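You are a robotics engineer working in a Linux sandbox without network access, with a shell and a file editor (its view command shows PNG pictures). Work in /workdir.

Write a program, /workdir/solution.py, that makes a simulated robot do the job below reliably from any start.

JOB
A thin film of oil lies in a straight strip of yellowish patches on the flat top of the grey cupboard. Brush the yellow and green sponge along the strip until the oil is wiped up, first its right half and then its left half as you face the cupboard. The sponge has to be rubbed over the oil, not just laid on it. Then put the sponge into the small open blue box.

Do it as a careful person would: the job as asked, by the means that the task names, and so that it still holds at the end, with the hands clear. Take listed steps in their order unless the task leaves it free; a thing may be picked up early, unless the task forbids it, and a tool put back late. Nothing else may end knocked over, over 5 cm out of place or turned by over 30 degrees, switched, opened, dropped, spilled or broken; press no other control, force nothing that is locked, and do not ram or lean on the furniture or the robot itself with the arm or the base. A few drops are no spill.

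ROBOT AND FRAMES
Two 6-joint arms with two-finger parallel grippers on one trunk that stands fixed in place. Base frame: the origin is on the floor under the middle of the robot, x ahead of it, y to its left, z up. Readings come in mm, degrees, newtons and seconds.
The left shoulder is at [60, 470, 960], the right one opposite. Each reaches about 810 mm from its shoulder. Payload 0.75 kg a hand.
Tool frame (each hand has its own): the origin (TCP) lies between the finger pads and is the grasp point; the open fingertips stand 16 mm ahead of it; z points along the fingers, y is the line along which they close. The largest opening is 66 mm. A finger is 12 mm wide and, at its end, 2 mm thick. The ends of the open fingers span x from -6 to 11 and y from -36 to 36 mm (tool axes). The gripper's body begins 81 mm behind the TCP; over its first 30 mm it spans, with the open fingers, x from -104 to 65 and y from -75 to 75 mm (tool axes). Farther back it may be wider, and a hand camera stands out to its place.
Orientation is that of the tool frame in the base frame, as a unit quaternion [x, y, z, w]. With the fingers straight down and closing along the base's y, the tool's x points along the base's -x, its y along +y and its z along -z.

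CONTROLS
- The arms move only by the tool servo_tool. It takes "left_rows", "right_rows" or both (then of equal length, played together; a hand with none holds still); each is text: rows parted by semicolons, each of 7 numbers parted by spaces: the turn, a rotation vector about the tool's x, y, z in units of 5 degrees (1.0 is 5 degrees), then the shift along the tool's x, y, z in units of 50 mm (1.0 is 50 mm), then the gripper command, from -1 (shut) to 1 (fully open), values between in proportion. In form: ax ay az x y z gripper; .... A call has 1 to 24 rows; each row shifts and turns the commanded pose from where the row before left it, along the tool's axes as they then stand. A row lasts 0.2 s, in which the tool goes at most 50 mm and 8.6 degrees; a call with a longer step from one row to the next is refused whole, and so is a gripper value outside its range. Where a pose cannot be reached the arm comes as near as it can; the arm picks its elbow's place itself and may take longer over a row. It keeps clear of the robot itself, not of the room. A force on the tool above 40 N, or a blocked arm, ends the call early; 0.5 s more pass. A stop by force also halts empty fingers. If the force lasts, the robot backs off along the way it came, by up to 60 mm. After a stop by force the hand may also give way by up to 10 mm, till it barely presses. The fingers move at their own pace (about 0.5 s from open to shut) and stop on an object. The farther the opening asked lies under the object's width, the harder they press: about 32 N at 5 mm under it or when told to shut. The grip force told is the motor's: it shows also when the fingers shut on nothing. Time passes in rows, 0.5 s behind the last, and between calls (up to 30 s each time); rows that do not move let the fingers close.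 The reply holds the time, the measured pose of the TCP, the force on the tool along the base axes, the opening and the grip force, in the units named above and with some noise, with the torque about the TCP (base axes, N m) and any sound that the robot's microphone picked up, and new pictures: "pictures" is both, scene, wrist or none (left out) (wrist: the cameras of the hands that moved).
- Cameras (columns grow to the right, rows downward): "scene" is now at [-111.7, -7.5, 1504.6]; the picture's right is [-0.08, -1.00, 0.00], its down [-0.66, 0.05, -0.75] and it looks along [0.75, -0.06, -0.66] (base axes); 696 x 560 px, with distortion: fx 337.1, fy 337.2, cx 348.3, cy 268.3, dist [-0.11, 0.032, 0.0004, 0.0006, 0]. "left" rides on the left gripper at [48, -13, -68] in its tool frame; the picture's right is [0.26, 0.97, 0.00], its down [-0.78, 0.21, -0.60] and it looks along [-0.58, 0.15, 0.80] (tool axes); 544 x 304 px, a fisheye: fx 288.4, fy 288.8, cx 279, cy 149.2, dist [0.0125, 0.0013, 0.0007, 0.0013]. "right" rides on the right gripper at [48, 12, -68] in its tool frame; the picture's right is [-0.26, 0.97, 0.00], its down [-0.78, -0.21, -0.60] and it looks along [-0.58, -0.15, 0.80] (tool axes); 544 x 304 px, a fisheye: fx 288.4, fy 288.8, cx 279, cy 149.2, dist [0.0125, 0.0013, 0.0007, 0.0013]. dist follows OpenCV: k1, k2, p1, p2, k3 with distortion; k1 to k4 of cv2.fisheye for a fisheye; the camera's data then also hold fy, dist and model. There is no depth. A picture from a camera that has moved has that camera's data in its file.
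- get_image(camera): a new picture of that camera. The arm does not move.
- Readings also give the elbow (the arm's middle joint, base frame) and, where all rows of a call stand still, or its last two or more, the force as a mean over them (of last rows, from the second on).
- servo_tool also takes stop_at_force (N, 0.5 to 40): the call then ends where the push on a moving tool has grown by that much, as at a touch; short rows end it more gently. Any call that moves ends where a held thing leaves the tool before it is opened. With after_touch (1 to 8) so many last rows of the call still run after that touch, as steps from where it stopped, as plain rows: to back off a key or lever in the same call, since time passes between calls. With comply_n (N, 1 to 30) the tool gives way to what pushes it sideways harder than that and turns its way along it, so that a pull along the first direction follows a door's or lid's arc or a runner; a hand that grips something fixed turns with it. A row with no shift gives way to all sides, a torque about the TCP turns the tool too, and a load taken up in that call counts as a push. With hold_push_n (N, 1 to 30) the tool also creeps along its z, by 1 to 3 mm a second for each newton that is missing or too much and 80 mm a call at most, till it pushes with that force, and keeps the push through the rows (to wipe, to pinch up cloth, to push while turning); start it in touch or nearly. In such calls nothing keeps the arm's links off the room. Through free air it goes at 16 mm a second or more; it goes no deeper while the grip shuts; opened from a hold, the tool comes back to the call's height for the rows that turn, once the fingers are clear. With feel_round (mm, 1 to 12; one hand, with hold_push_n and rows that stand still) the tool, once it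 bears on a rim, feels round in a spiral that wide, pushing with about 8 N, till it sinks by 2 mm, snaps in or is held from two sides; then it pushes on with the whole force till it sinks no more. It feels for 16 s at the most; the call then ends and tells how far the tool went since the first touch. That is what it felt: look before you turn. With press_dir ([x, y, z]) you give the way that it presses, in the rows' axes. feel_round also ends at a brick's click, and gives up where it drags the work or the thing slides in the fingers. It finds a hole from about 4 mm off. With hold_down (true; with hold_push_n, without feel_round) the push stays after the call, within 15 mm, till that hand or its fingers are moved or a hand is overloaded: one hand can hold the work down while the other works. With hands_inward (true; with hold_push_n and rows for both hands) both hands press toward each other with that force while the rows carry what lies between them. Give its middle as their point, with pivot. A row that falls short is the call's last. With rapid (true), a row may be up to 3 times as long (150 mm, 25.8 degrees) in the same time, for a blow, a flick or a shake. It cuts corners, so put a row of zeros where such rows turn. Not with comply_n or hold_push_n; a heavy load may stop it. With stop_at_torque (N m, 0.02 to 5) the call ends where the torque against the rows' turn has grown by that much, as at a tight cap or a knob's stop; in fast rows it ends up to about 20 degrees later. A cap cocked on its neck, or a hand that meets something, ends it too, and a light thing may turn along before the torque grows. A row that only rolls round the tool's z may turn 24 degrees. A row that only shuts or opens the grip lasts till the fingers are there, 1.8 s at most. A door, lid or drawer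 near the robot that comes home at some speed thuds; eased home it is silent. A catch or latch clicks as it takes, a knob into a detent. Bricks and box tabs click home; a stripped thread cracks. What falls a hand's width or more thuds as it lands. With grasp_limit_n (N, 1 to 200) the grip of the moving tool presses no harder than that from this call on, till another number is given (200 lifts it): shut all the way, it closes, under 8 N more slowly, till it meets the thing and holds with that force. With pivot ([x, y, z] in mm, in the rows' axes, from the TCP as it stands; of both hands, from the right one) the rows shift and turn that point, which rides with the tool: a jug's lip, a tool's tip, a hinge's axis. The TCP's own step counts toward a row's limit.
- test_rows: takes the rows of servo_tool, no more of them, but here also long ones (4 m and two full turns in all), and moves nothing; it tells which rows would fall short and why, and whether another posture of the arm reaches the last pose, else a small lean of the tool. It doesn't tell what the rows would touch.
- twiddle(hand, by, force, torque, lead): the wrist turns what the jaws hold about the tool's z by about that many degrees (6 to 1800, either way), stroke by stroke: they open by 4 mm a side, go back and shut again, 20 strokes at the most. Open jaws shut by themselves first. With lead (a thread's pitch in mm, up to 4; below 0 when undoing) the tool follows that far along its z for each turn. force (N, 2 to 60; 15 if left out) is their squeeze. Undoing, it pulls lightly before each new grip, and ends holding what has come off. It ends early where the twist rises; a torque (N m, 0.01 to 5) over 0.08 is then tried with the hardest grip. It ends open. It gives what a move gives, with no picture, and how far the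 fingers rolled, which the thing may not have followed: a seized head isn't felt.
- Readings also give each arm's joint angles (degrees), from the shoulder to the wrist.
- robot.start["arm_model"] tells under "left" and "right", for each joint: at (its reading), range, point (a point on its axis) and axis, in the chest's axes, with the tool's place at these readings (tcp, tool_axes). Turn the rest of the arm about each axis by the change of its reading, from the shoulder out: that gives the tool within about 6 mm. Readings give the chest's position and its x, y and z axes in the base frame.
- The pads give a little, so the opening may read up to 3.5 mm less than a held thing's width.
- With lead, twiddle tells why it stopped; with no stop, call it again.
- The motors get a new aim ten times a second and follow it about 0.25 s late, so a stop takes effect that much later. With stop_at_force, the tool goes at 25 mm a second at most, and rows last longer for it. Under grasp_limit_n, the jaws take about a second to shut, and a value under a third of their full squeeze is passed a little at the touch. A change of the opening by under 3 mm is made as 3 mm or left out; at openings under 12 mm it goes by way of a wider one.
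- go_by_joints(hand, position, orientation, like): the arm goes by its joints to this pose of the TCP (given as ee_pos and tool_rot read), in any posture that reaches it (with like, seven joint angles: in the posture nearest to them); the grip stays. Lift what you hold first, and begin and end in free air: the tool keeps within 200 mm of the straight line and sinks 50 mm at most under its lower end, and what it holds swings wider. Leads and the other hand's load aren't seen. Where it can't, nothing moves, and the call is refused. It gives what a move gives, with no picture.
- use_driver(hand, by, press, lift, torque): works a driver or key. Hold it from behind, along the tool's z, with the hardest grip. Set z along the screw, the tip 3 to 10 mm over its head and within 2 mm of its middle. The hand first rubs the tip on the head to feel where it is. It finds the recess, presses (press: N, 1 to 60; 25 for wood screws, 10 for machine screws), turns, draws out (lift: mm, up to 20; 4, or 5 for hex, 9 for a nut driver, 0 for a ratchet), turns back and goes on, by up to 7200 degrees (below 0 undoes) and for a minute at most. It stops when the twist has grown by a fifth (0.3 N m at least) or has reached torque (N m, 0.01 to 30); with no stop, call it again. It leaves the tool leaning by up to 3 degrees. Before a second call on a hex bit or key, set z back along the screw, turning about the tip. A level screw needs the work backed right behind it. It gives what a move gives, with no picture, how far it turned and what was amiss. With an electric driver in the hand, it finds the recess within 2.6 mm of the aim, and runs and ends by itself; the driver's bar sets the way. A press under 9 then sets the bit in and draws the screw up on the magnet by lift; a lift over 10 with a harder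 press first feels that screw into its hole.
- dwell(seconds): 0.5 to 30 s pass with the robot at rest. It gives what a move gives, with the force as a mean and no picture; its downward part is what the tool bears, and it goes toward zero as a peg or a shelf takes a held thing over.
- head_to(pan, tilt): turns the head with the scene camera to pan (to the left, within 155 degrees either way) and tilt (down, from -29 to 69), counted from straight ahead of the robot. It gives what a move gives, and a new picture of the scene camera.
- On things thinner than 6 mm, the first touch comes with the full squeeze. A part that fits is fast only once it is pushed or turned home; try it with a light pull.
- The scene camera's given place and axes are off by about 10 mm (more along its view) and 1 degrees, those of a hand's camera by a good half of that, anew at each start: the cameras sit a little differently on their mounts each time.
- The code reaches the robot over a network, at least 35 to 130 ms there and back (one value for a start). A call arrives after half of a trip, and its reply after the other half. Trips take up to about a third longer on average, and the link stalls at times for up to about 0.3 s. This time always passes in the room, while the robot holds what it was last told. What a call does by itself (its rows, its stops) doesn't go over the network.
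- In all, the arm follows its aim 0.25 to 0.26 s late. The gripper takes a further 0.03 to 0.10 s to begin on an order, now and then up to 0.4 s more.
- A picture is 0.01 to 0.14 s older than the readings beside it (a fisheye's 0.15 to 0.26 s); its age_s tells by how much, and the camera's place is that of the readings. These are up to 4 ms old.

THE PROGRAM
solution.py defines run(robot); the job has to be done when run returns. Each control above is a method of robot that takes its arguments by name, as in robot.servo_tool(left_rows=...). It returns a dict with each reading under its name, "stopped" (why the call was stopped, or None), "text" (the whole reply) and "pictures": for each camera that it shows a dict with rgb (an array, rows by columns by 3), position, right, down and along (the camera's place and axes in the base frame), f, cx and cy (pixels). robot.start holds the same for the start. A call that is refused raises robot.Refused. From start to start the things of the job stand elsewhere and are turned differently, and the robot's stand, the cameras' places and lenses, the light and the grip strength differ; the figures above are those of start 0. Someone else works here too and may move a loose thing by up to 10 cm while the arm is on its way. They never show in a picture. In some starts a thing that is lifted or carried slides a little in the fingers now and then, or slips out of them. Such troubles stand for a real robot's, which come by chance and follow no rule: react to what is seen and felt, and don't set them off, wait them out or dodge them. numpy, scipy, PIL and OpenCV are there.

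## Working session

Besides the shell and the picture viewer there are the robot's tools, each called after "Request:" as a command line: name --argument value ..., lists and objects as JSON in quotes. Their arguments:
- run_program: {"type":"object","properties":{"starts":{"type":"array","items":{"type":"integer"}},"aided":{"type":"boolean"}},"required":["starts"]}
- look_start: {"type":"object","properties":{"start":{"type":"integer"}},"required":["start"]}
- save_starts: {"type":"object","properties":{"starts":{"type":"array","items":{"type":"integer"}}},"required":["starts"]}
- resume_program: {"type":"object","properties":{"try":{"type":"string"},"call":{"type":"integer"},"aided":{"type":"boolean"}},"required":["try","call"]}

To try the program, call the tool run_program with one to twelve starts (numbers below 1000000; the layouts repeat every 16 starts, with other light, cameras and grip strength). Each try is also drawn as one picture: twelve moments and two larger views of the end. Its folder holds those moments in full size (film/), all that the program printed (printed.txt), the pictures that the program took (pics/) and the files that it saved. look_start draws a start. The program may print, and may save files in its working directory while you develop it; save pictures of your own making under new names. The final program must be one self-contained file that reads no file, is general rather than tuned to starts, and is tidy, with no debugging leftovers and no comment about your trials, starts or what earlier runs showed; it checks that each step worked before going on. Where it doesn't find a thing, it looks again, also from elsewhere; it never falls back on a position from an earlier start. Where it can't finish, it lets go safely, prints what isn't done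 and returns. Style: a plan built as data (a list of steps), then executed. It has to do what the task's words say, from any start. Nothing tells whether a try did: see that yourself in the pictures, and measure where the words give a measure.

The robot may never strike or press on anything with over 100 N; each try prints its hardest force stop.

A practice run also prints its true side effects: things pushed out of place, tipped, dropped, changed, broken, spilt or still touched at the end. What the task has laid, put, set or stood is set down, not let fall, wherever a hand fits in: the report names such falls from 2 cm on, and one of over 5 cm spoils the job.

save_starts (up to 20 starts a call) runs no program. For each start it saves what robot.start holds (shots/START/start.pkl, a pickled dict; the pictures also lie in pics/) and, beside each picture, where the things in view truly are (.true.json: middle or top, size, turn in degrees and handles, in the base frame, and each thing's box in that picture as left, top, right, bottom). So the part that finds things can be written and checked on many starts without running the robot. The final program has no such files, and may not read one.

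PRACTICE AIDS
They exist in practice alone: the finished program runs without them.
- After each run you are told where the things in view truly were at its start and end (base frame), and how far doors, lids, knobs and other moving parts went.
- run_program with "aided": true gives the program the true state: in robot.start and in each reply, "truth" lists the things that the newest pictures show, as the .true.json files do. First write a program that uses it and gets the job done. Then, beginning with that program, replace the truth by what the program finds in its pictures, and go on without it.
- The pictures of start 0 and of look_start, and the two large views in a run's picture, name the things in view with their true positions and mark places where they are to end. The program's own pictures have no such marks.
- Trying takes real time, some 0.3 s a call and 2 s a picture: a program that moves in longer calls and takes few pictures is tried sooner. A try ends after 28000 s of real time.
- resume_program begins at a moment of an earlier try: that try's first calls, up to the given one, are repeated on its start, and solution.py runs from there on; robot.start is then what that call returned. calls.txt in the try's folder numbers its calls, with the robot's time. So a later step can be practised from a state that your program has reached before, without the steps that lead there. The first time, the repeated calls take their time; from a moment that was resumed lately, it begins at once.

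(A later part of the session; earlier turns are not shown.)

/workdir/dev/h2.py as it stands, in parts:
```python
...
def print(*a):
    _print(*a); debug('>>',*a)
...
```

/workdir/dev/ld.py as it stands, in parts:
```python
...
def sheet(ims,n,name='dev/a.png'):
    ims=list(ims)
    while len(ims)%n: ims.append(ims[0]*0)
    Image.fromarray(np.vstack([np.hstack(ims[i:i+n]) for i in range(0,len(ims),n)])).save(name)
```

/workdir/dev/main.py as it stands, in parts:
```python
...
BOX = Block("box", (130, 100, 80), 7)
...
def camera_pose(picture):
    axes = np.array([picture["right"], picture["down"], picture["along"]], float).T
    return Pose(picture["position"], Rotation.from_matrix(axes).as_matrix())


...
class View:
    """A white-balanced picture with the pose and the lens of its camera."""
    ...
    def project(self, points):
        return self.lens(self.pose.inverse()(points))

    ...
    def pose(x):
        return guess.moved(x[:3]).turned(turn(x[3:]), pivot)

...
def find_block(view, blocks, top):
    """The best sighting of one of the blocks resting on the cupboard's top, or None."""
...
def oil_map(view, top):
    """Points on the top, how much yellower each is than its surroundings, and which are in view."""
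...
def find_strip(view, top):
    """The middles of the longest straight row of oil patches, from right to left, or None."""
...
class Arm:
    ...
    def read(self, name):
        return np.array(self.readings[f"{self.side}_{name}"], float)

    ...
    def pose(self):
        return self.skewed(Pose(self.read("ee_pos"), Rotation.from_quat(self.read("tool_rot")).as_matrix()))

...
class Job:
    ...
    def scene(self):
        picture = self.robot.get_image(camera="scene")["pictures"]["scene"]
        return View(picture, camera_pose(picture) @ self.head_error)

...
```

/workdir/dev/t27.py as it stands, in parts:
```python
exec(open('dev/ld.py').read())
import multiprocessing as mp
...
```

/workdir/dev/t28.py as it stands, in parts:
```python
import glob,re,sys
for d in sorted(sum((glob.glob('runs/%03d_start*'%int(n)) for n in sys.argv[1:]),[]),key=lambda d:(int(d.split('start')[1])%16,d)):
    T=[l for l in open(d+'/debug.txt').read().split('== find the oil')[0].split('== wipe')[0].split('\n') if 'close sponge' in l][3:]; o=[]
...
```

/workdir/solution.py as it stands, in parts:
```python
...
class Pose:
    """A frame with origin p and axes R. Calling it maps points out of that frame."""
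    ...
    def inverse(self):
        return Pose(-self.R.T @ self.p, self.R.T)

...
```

```bash
cd /workdir; cat > dev/t30.py <<'E'
# clean-build runs: oil before / after right half / at the end, from pics/
exec(open('dev/ld.py').read())
debug=lambda *a:None
def load(f):
    p=json.load(open(f[:-4]+'.json')); p['rgb']=np.array(Image.open(f).convert('RGB')); return View(p,camera_pose(p)),p['rgb']
rows=[]
for d in sorted(sum((glob.glob('runs/%03d_start*'%int(n)) for n in sys.argv[1:]),[]),key=lambda d:int(d.split('start')[1])):
    F=sorted(glob.glob(d+'/pics/*.png')); lastr=max(i for i,f in enumerate(F) if 'right' in f)
    hl=min([i for i,f in enumerate(F) if 'left' in f and i>lastr] or [len(F)])
    V=[load(f) for f in (F[lastr+1],F[hl-1],F[-1]) if 'scene' in f]
    if len(V)<3: print(d,'incomplete'); continue
    strip=find_strip(V[0][0],900); ims=[]; ar=[]; mx=[]
    for v,_ in V:
        P,Y,B=oil_map(v,900); c=strip.mean(0); ix,iy=int((c[0]-250)/2.5),int((c[1]+450)/2.5)
        ar.append([Y[np.linalg.norm(P-s,axis=2)<25].sum() for s in strip]); mx.append(Y[(np.linalg.norm(P[:,:,None]-strip,axis=3)<30).any(2)].max())
        im=np.clip(Y[ix-12:ix+12,iy-48:iy+48][::-1,::-1]/0.25*255,0,255).astype(np.uint8)
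        ims.append(cv2.resize(cv2.applyColorMap(im,cv2.COLORMAP_JET)[...,::-1],None,fx=3,fy=3))
    u=V[2][0].project(np.array([500,190,920.]))
    crop=cv2.getRectSubPix(V[2][1],(192,88),(float(u[0]),float(u[1])))
    ims.append(cv2.resize(crop,(288,132),interpolation=cv2.INTER_CUBIC))
    im=np.vstack(ims).copy(); cv2.putText(im,d.split('start')[1],(3,15),0,.6,(255,255,255),2); im[-2:]=255; im[:,-2:]=255; rows.append(im)
    ar=np.array(ar); print(d,(100*ar[1:]/ar[0]).round().astype(int).tolist(),['%.3f'%m for m in mx])
sheet(rows,4)
E
python3 dev/t30.py 29
```

```text
runs/029_start1020 [[-1, 1, 104, 101], [-1, -1, -1, 1]] ['0.189', '0.179', '0.006']
runs/029_start1021 [[-1, -5, 95, 106], [0, 3, 2, -3]] ['0.182', '0.180', '0.015']
runs/029_start1022 [[2, 0, 102, 104], [0, -2, 2, -6]] ['0.176', '0.178', '0.013']
runs/029_start1023 [[1, 1, 101, 103], [-2, -1, 1, 0]] ['0.176', '0.175', '0.006']
runs/029_start1024 [[0, -1, 92, 102], [-2, 0, -1, -9]] ['0.174', '0.165', '0.006']
runs/029_start1025 [[2, -1, 84, 104], [-1, 0, 0, -2]] ['0.179', '0.174', '0.007']
runs/029_start1026 [[3, 0, 94, 103], [-1, -2, 2, 0]] ['0.177', '0.182', '0.012']
runs/029_start1027 [[2, -2, 102, 101], [3, 0, 0, 1]] ['0.175', '0.173', '0.011']
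runs/029_start1028 [[1, 2, 102, 101], [-1, 1, 0, -2]] ['0.180', '0.173', '0.005']
runs/029_start1029 [[3, 1, 100, 101], [0, 0, 0, -1]] ['0.177', '0.169', '0.006']
runs/029_start1030 [[1, -2, 106, 101], [-2, 1, -1, -1]] ['0.184', '0.174', '0.009']
runs/029_start1031 [[-2, 1, 84, 104], [-1, 0, 1, -1]] ['0.179', '0.173', '0.005']
```

View /workdir/dev/a.png

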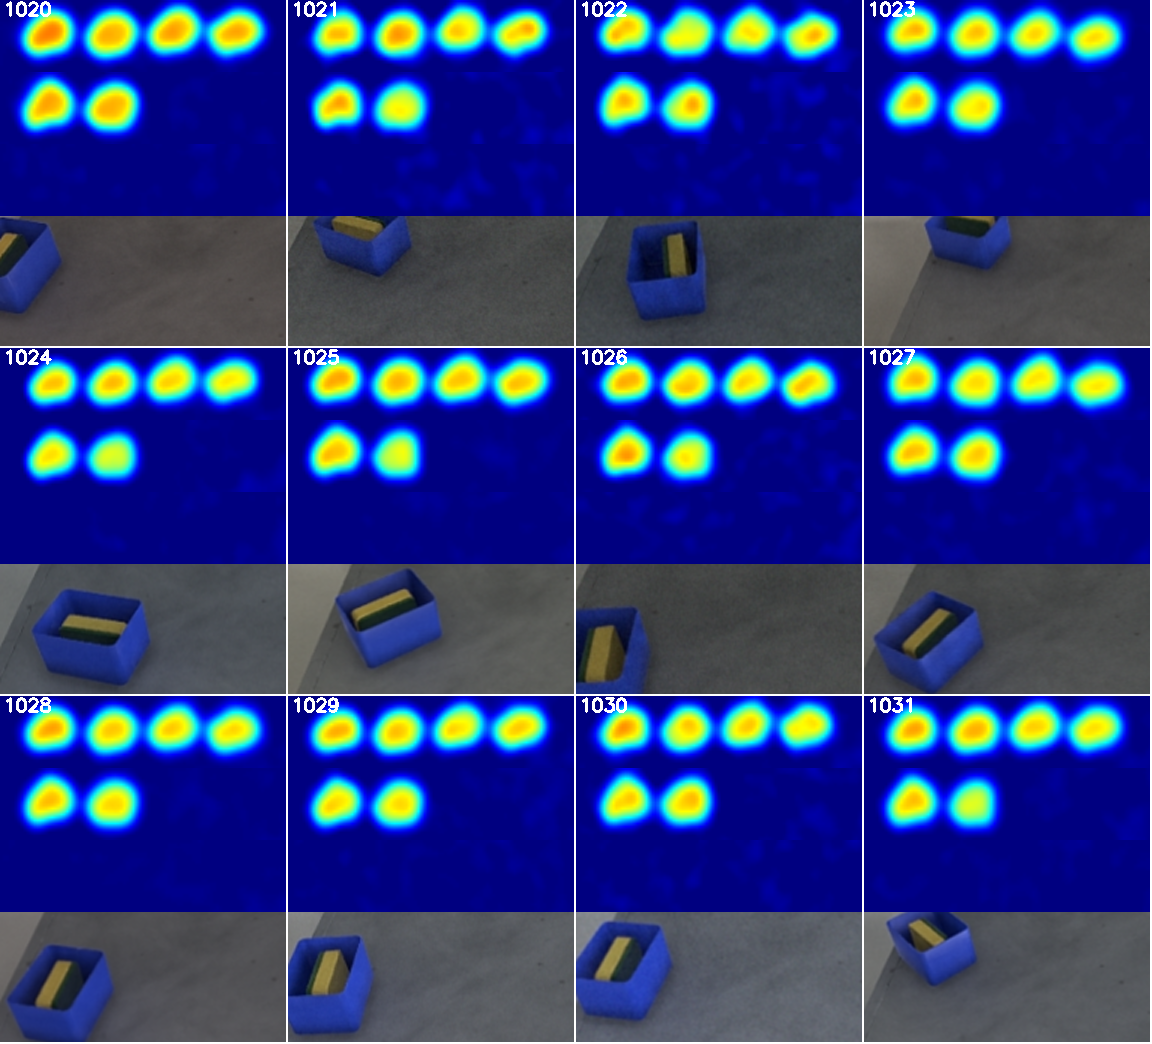

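Request:
run_program --starts '[48232,77145,310058,905211,52408,663321,120474,834507,271845,400012,598765,731998]'

```text
start 48232: the program ran to its end; ended at 224 s after 102 calls; force stops 0; side effects: none; picture: runs/030_start48232/film.png
truly, at the start (base frame, mm): sponge middle [396.0, -167.0, 916.0]; sample box middle [583.0, 242.0, 940.0], turned 118.0 degrees
truly, at the end (base frame, mm): sponge middle [582.0, 241.0, 936.0]; sample box middle [586.0, 243.0, 940.0], turned 118.0 degrees
Done: the oil is wiped up and the sponge is in the box.

start 77145: the program ran to its end; ended at 198 s after 100 calls; force stops 0; side effects: none; picture: runs/030_start77145/film.png
truly, at the start (base frame, mm): sponge middle [422.0, -240.0, 916.0]; sample box middle [408.0, 276.0, 940.0], turned -97.0 degrees
truly, at the end (base frame, mm): sponge middle [409.0, 276.0, 936.0]; sample box middle [408.0, 276.0, 940.0], turned -97.0 degrees
Done: the oil is wiped up and the sponge is in the box.

start 310058: the program ran to its end; ended at 202 s after 100 calls; force stops 0; side effects: none; picture: runs/030_start310058/film.png
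truly, at the start (base frame, mm): sponge middle [535.0, -201.0, 916.0]; sample box middle [619.0, 274.0, 940.0], turned -137.0 degrees
truly, at the end (base frame, mm): sponge middle [619.0, 272.0, 936.0]; sample box middle [622.0, 271.0, 940.0], turned -137.0 degrees
Done: the oil is wiped up and the sponge is in the box.

start 905211: the program ran to its end; ended at 223 s after 101 calls; force stops 0; side effects: none; picture: runs/030_start905211/film.png
truly, at the start (base frame, mm): sponge middle [523.0, -118.0, 916.0]; sample box middle [641.0, 233.0, 940.0], turned 91.0 degrees
truly, at the end (base frame, mm): sponge middle [639.0, 232.0, 936.0]; sample box middle [641.0, 233.0, 940.0], turned 91.0 degrees
Done: the oil is wiped up and the sponge is in the box.

start 52408: the program ran to its end; ended at 217 s after 101 calls; force stops 0; side effects: none; picture: runs/030_start52408/film.png
truly, at the start (base frame, mm): sponge middle [396.0, -167.0, 916.0]; sample box middle [583.0, 242.0, 940.0], turned 118.0 degrees
truly, at the end (base frame, mm): sponge middle [582.0, 243.0, 936.0]; sample box middle [586.0, 243.0, 940.0], turned 118.0 degrees
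Done: the oil is wiped up and the sponge is in the box.

start 663321: the program ran to its end; ended at 197 s after 99 calls; force stops 0; side effects: none; picture: runs/030_start663321/film.png
truly, at the start (base frame, mm): sponge middle [422.0, -240.0, 916.0]; sample box middle [408.0, 276.0, 940.0], turned -97.0 degrees
truly, at the end (base frame, mm): sponge middle [410.0, 276.0, 936.0]; sample box middle [408.0, 276.0, 940.0], turned -97.0 degrees
Done: the oil is wiped up and the sponge is in the box.

start 120474: the program ran to its end; ended at 202 s after 99 calls; force stops 0; side effects: none; picture: runs/030_start120474/film.png
truly, at the start (base frame, mm): sponge middle [535.0, -201.0, 916.0]; sample box middle [619.0, 274.0, 940.0], turned -137.0 degrees
truly, at the end (base frame, mm): sponge middle [618.0, 274.0, 936.0]; sample box middle [620.0, 269.0, 940.0], turned -137.0 degrees
Done: the oil is wiped up and the sponge is in the box.

start 834507: the program ran to its end; ended at 225 s after 109 calls; force stops 0; side effects: none; picture: runs/030_start834507/film.png
truly, at the start (base frame, mm): sponge middle [523.0, -118.0, 916.0]; sample box middle [641.0, 233.0, 940.0], turned 91.0 degrees
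truly, at the end (base frame, mm): sponge middle [644.0, 233.0, 936.0]; sample box middle [643.0, 233.0, 940.0], turned 91.0 degrees
Done: the oil is wiped up and the sponge is in the box.

start 271845: the program ran to its end; ended at 207 s after 101 calls; force stops 0; side effects: none; picture: runs/030_start271845/film.png
truly, at the start (base frame, mm): sponge middle [370.0, -142.0, 916.0]; sample box middle [470.0, 331.0, 940.0], turned -88.0 degrees
truly, at the end (base frame, mm): sponge middle [478.0, 331.0, 936.0]; sample box middle [473.0, 331.0, 940.0], turned -88.0 degrees
Done: the oil is wiped up and the sponge is in the box.

start 400012: the program ran to its end; ended at 215 s after 103 calls; force stops 0; side effects: none; picture: runs/030_start400012/film.png
truly, at the start (base frame, mm): sponge middle [402.0, -245.0, 916.0]; sample box middle [499.0, 415.0, 940.0], turned -104.0 degrees
truly, at the end (base frame, mm): sponge middle [500.0, 420.0, 936.0]; sample box middle [503.0, 413.0, 940.0], turned -104.0 degrees
Done: the oil is wiped up and the sponge is in the box.

start 598765: the program ran to its end; ended at 201 s after 98 calls; force stops 0; side effects: none; picture: runs/030_start598765/film.png
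truly, at the start (base frame, mm): sponge middle [506.0, -90.0, 916.0]; sample box middle [598.0, 317.0, 940.0], turned -24.0 degrees
truly, at the end (base frame, mm): sponge middle [596.0, 392.0, 936.0]; sample box middle [601.0, 395.0, 940.0], turned -23.0 degrees
Done: the oil is wiped up and the sponge is in the box.

start 731998: the program ran to its end; ended at 202 s after 101 calls; force stops 0; side effects: none; picture: runs/030_start731998/film.png
truly, at the start (base frame, mm): sponge middle [495.0, -190.0, 916.0]; sample box middle [486.0, 256.0, 940.0], turned -79.0 degrees
truly, at the end (base frame, mm): sponge middle [494.0, 245.0, 936.0]; sample box middle [486.0, 256.0, 940.0], turned -79.0 degrees
Done: the oil is wiped up and the sponge is in the box.
```

```bash
cd /workdir; python3 dev/t30.py 30; python3 - <<'E'
exec(open('dev/ld.py').read())
debug=lambda *a:None
ims=[]
for f in sorted(glob.glob('runs/030_start598765/pics/*scene.png')):
    p=json.load(open(f[:-4]+'.json')); p['rgb']=np.array(Image.open(f).convert('RGB')); v=View(p,camera_pose(p))
    s=find_block(v,[BOX],900); print(f[-13:], None if s is None else s.pose.p)
E
head -14 runs/030_start598765/calls.txt
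```

```text
runs/030_start48232 [[0, 1, 100, 99], [0, 0, -1, -2]] ['0.163', '0.160', '0.004']
runs/030_start52408 [[1, 1, 101, 100], [0, 0, 1, -2]] ['0.167', '0.166', '0.005']
runs/030_start77145 [[-1, 2, 102, 100], [0, 0, 1, -2]] ['0.169', '0.160', '0.005']
runs/030_start120474 [[0, 0, 86, 105], [0, -4, 0, -1]] ['0.185', '0.173', '0.010']
runs/030_start271845 [[1, 0, 91, 102], [-1, 1, -1, 0]] ['0.184', '0.179', '0.004']
runs/030_start310058 [[0, 0, 95, 101], [-1, 1, 0, 0]] ['0.180', '0.167', '0.004']
runs/030_start400012 [[-3, 1, 104, 106], [-2, 1, 1, 2]] ['0.182', '0.183', '0.011']
runs/030_start598765 [[0, 1, 102, 102], [-2, 1, 0, 0]] ['0.180', '0.172', '0.004']
runs/030_start663321 [[-2, -1, 104, 98], [0, 2, 1, -4]] ['0.174', '0.163', '0.014']
runs/030_start731998 [[1, 0, 103, 103], [-3, 0, -3, -5]] ['0.175', '0.173', '0.005']
runs/030_start834507 [[0, 0, 92, 97], [0, -2, -3, -5]] ['0.179', '0.178', '0.004']
runs/030_start905211 [[2, -1, 85, 102], [-2, 2, -3, -8]] ['0.168', '0.164', '0.013']
000_scene.png [587.8 312.6 940. ]
001_scene.png [579.7 315.1 940. ]
005_scene.png [578.7 314.8 940. ]
008_scene.png [578.6 314.7 940. ]
011_scene.png [579. 315. 940.]
013_scene.png [577.5 389.5 940. ]
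014_scene.png [577.4 389.4 940. ]
015_scene.png [577.5 389.5 940. ]
016_scene.png [577.4 389.5 940. ]
020_scene.png [577.7 389.6 940. ]
041_scene.png [577.4 389.5 940. ]
042_scene.png [577.4 389.6 940. ]
045_scene.png [577.4 389.6 940. ]
055_scene.png [577.4 389.6 940. ]
072_scene.png [576.8 389.  940. ]
075_scene.png None
089_scene.png [576.7 389.  940. ]
090_scene.png [576.5 388.9 940. ]
095_scene.png [578.1 389.5 940. ]
119_scene.png [577.7 389.7 940. ]
120_scene.png [577.6 389.7 940. ]
1 1.3 s head_to
2 1.4 s get_image
3 2.6 s get_image
4 6.2 s servo_tool
5 6.3 s get_image
6 9.6 s servo_tool
7 9.7 s get_image
8 10.1 s get_image
9 11.8 s servo_tool
10 11.9 s get_image
11 12.2 s get_image
12 15.5 s servo_tool
13 15.7 s get_image
14 16.0 s get_image
```

View /workdir/dev/a.png

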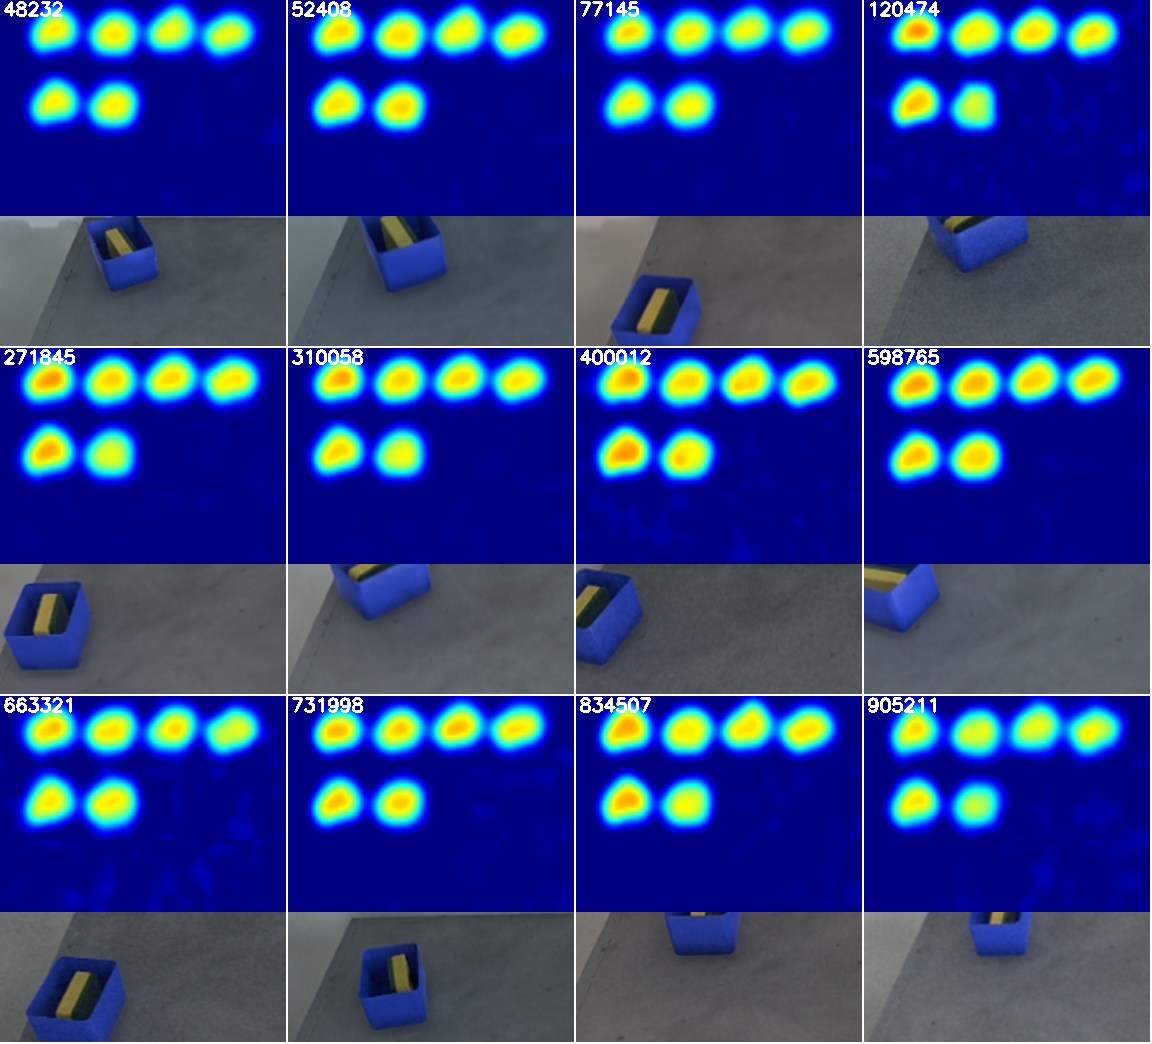

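View /workdir/runs/030_start598765/film.png

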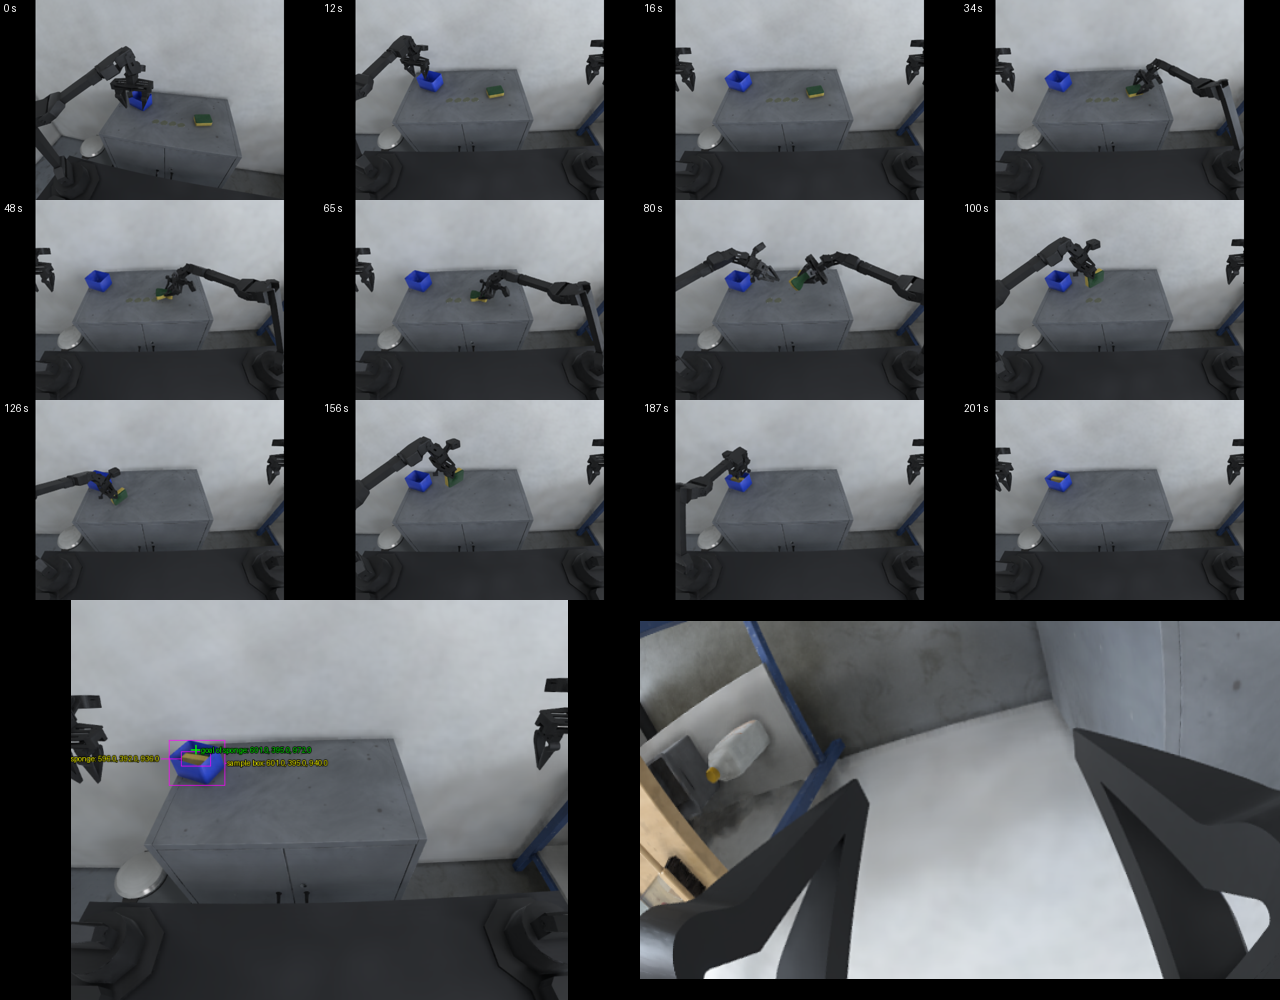

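```bash
cd /workdir; python3 - <<'E'
exec(open('dev/ld.py').read())
p=json.load(open('runs/030_start598765/pics/010_left.json'))
m=Pose([48,-13,-68],Rotation.from_matrix(np.array([[.26,.97,0],[-.78,.21,-.6],[-.58,.15,.8]]).T).as_matrix())
T=camera_pose(p)@m.inverse(); print('fingertips',T([[5,36,16],[5,-36,16]]),'rim z 980; home z ~1160')
E
cmp solution.py dev/final_v2.py && cmp solution.py runs/030_start598765/solution.py && cmp solution.py runs/029_start1020/solution.py && echo same
grep -n -i -E 'debug|truth|open\(|pickle|start [0-9]|trial|print\(' solution.py; wc -l solution.py; cat runs/029_*/printed.txt runs/030_*/printed.txt | sort | uniq -c
python3 - <<'E'
import ast,re
s=open('/workdir/solution.py').read(); t=ast.parse(s)
names=[n.name for n in ast.walk(t) if isinstance(n,(ast.FunctionDef,ast.ClassDef))]+re.findall(r'^([A-Z_]+) =',s,re.M)
print('unused:',[n for n in names if not n.startswith('__') and len(re.findall(r'\b'+n+r'\b',s))<2], repr(s[-5:]))
E
```

```text
fingertips [[ 514.2  357.4 1043.4]
 [ 491.3  289.4 1037.5]] rim z 980; home z ~1160
same
1013:            print(f"Setback in '{step.name}': {reason}")
1025:                print(f"Could not clear the hands: {reason}")
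1026:            print("Not done: " + "; ".join(step.name for step in PLAN[index:]))
1028:    print("Done: the oil is wiped up and the sponge is in the box.")
1028 solution.py
     24 Done: the oil is wiped up and the sponge is in the box.
unused: ['run'] 'x.")\n'
```

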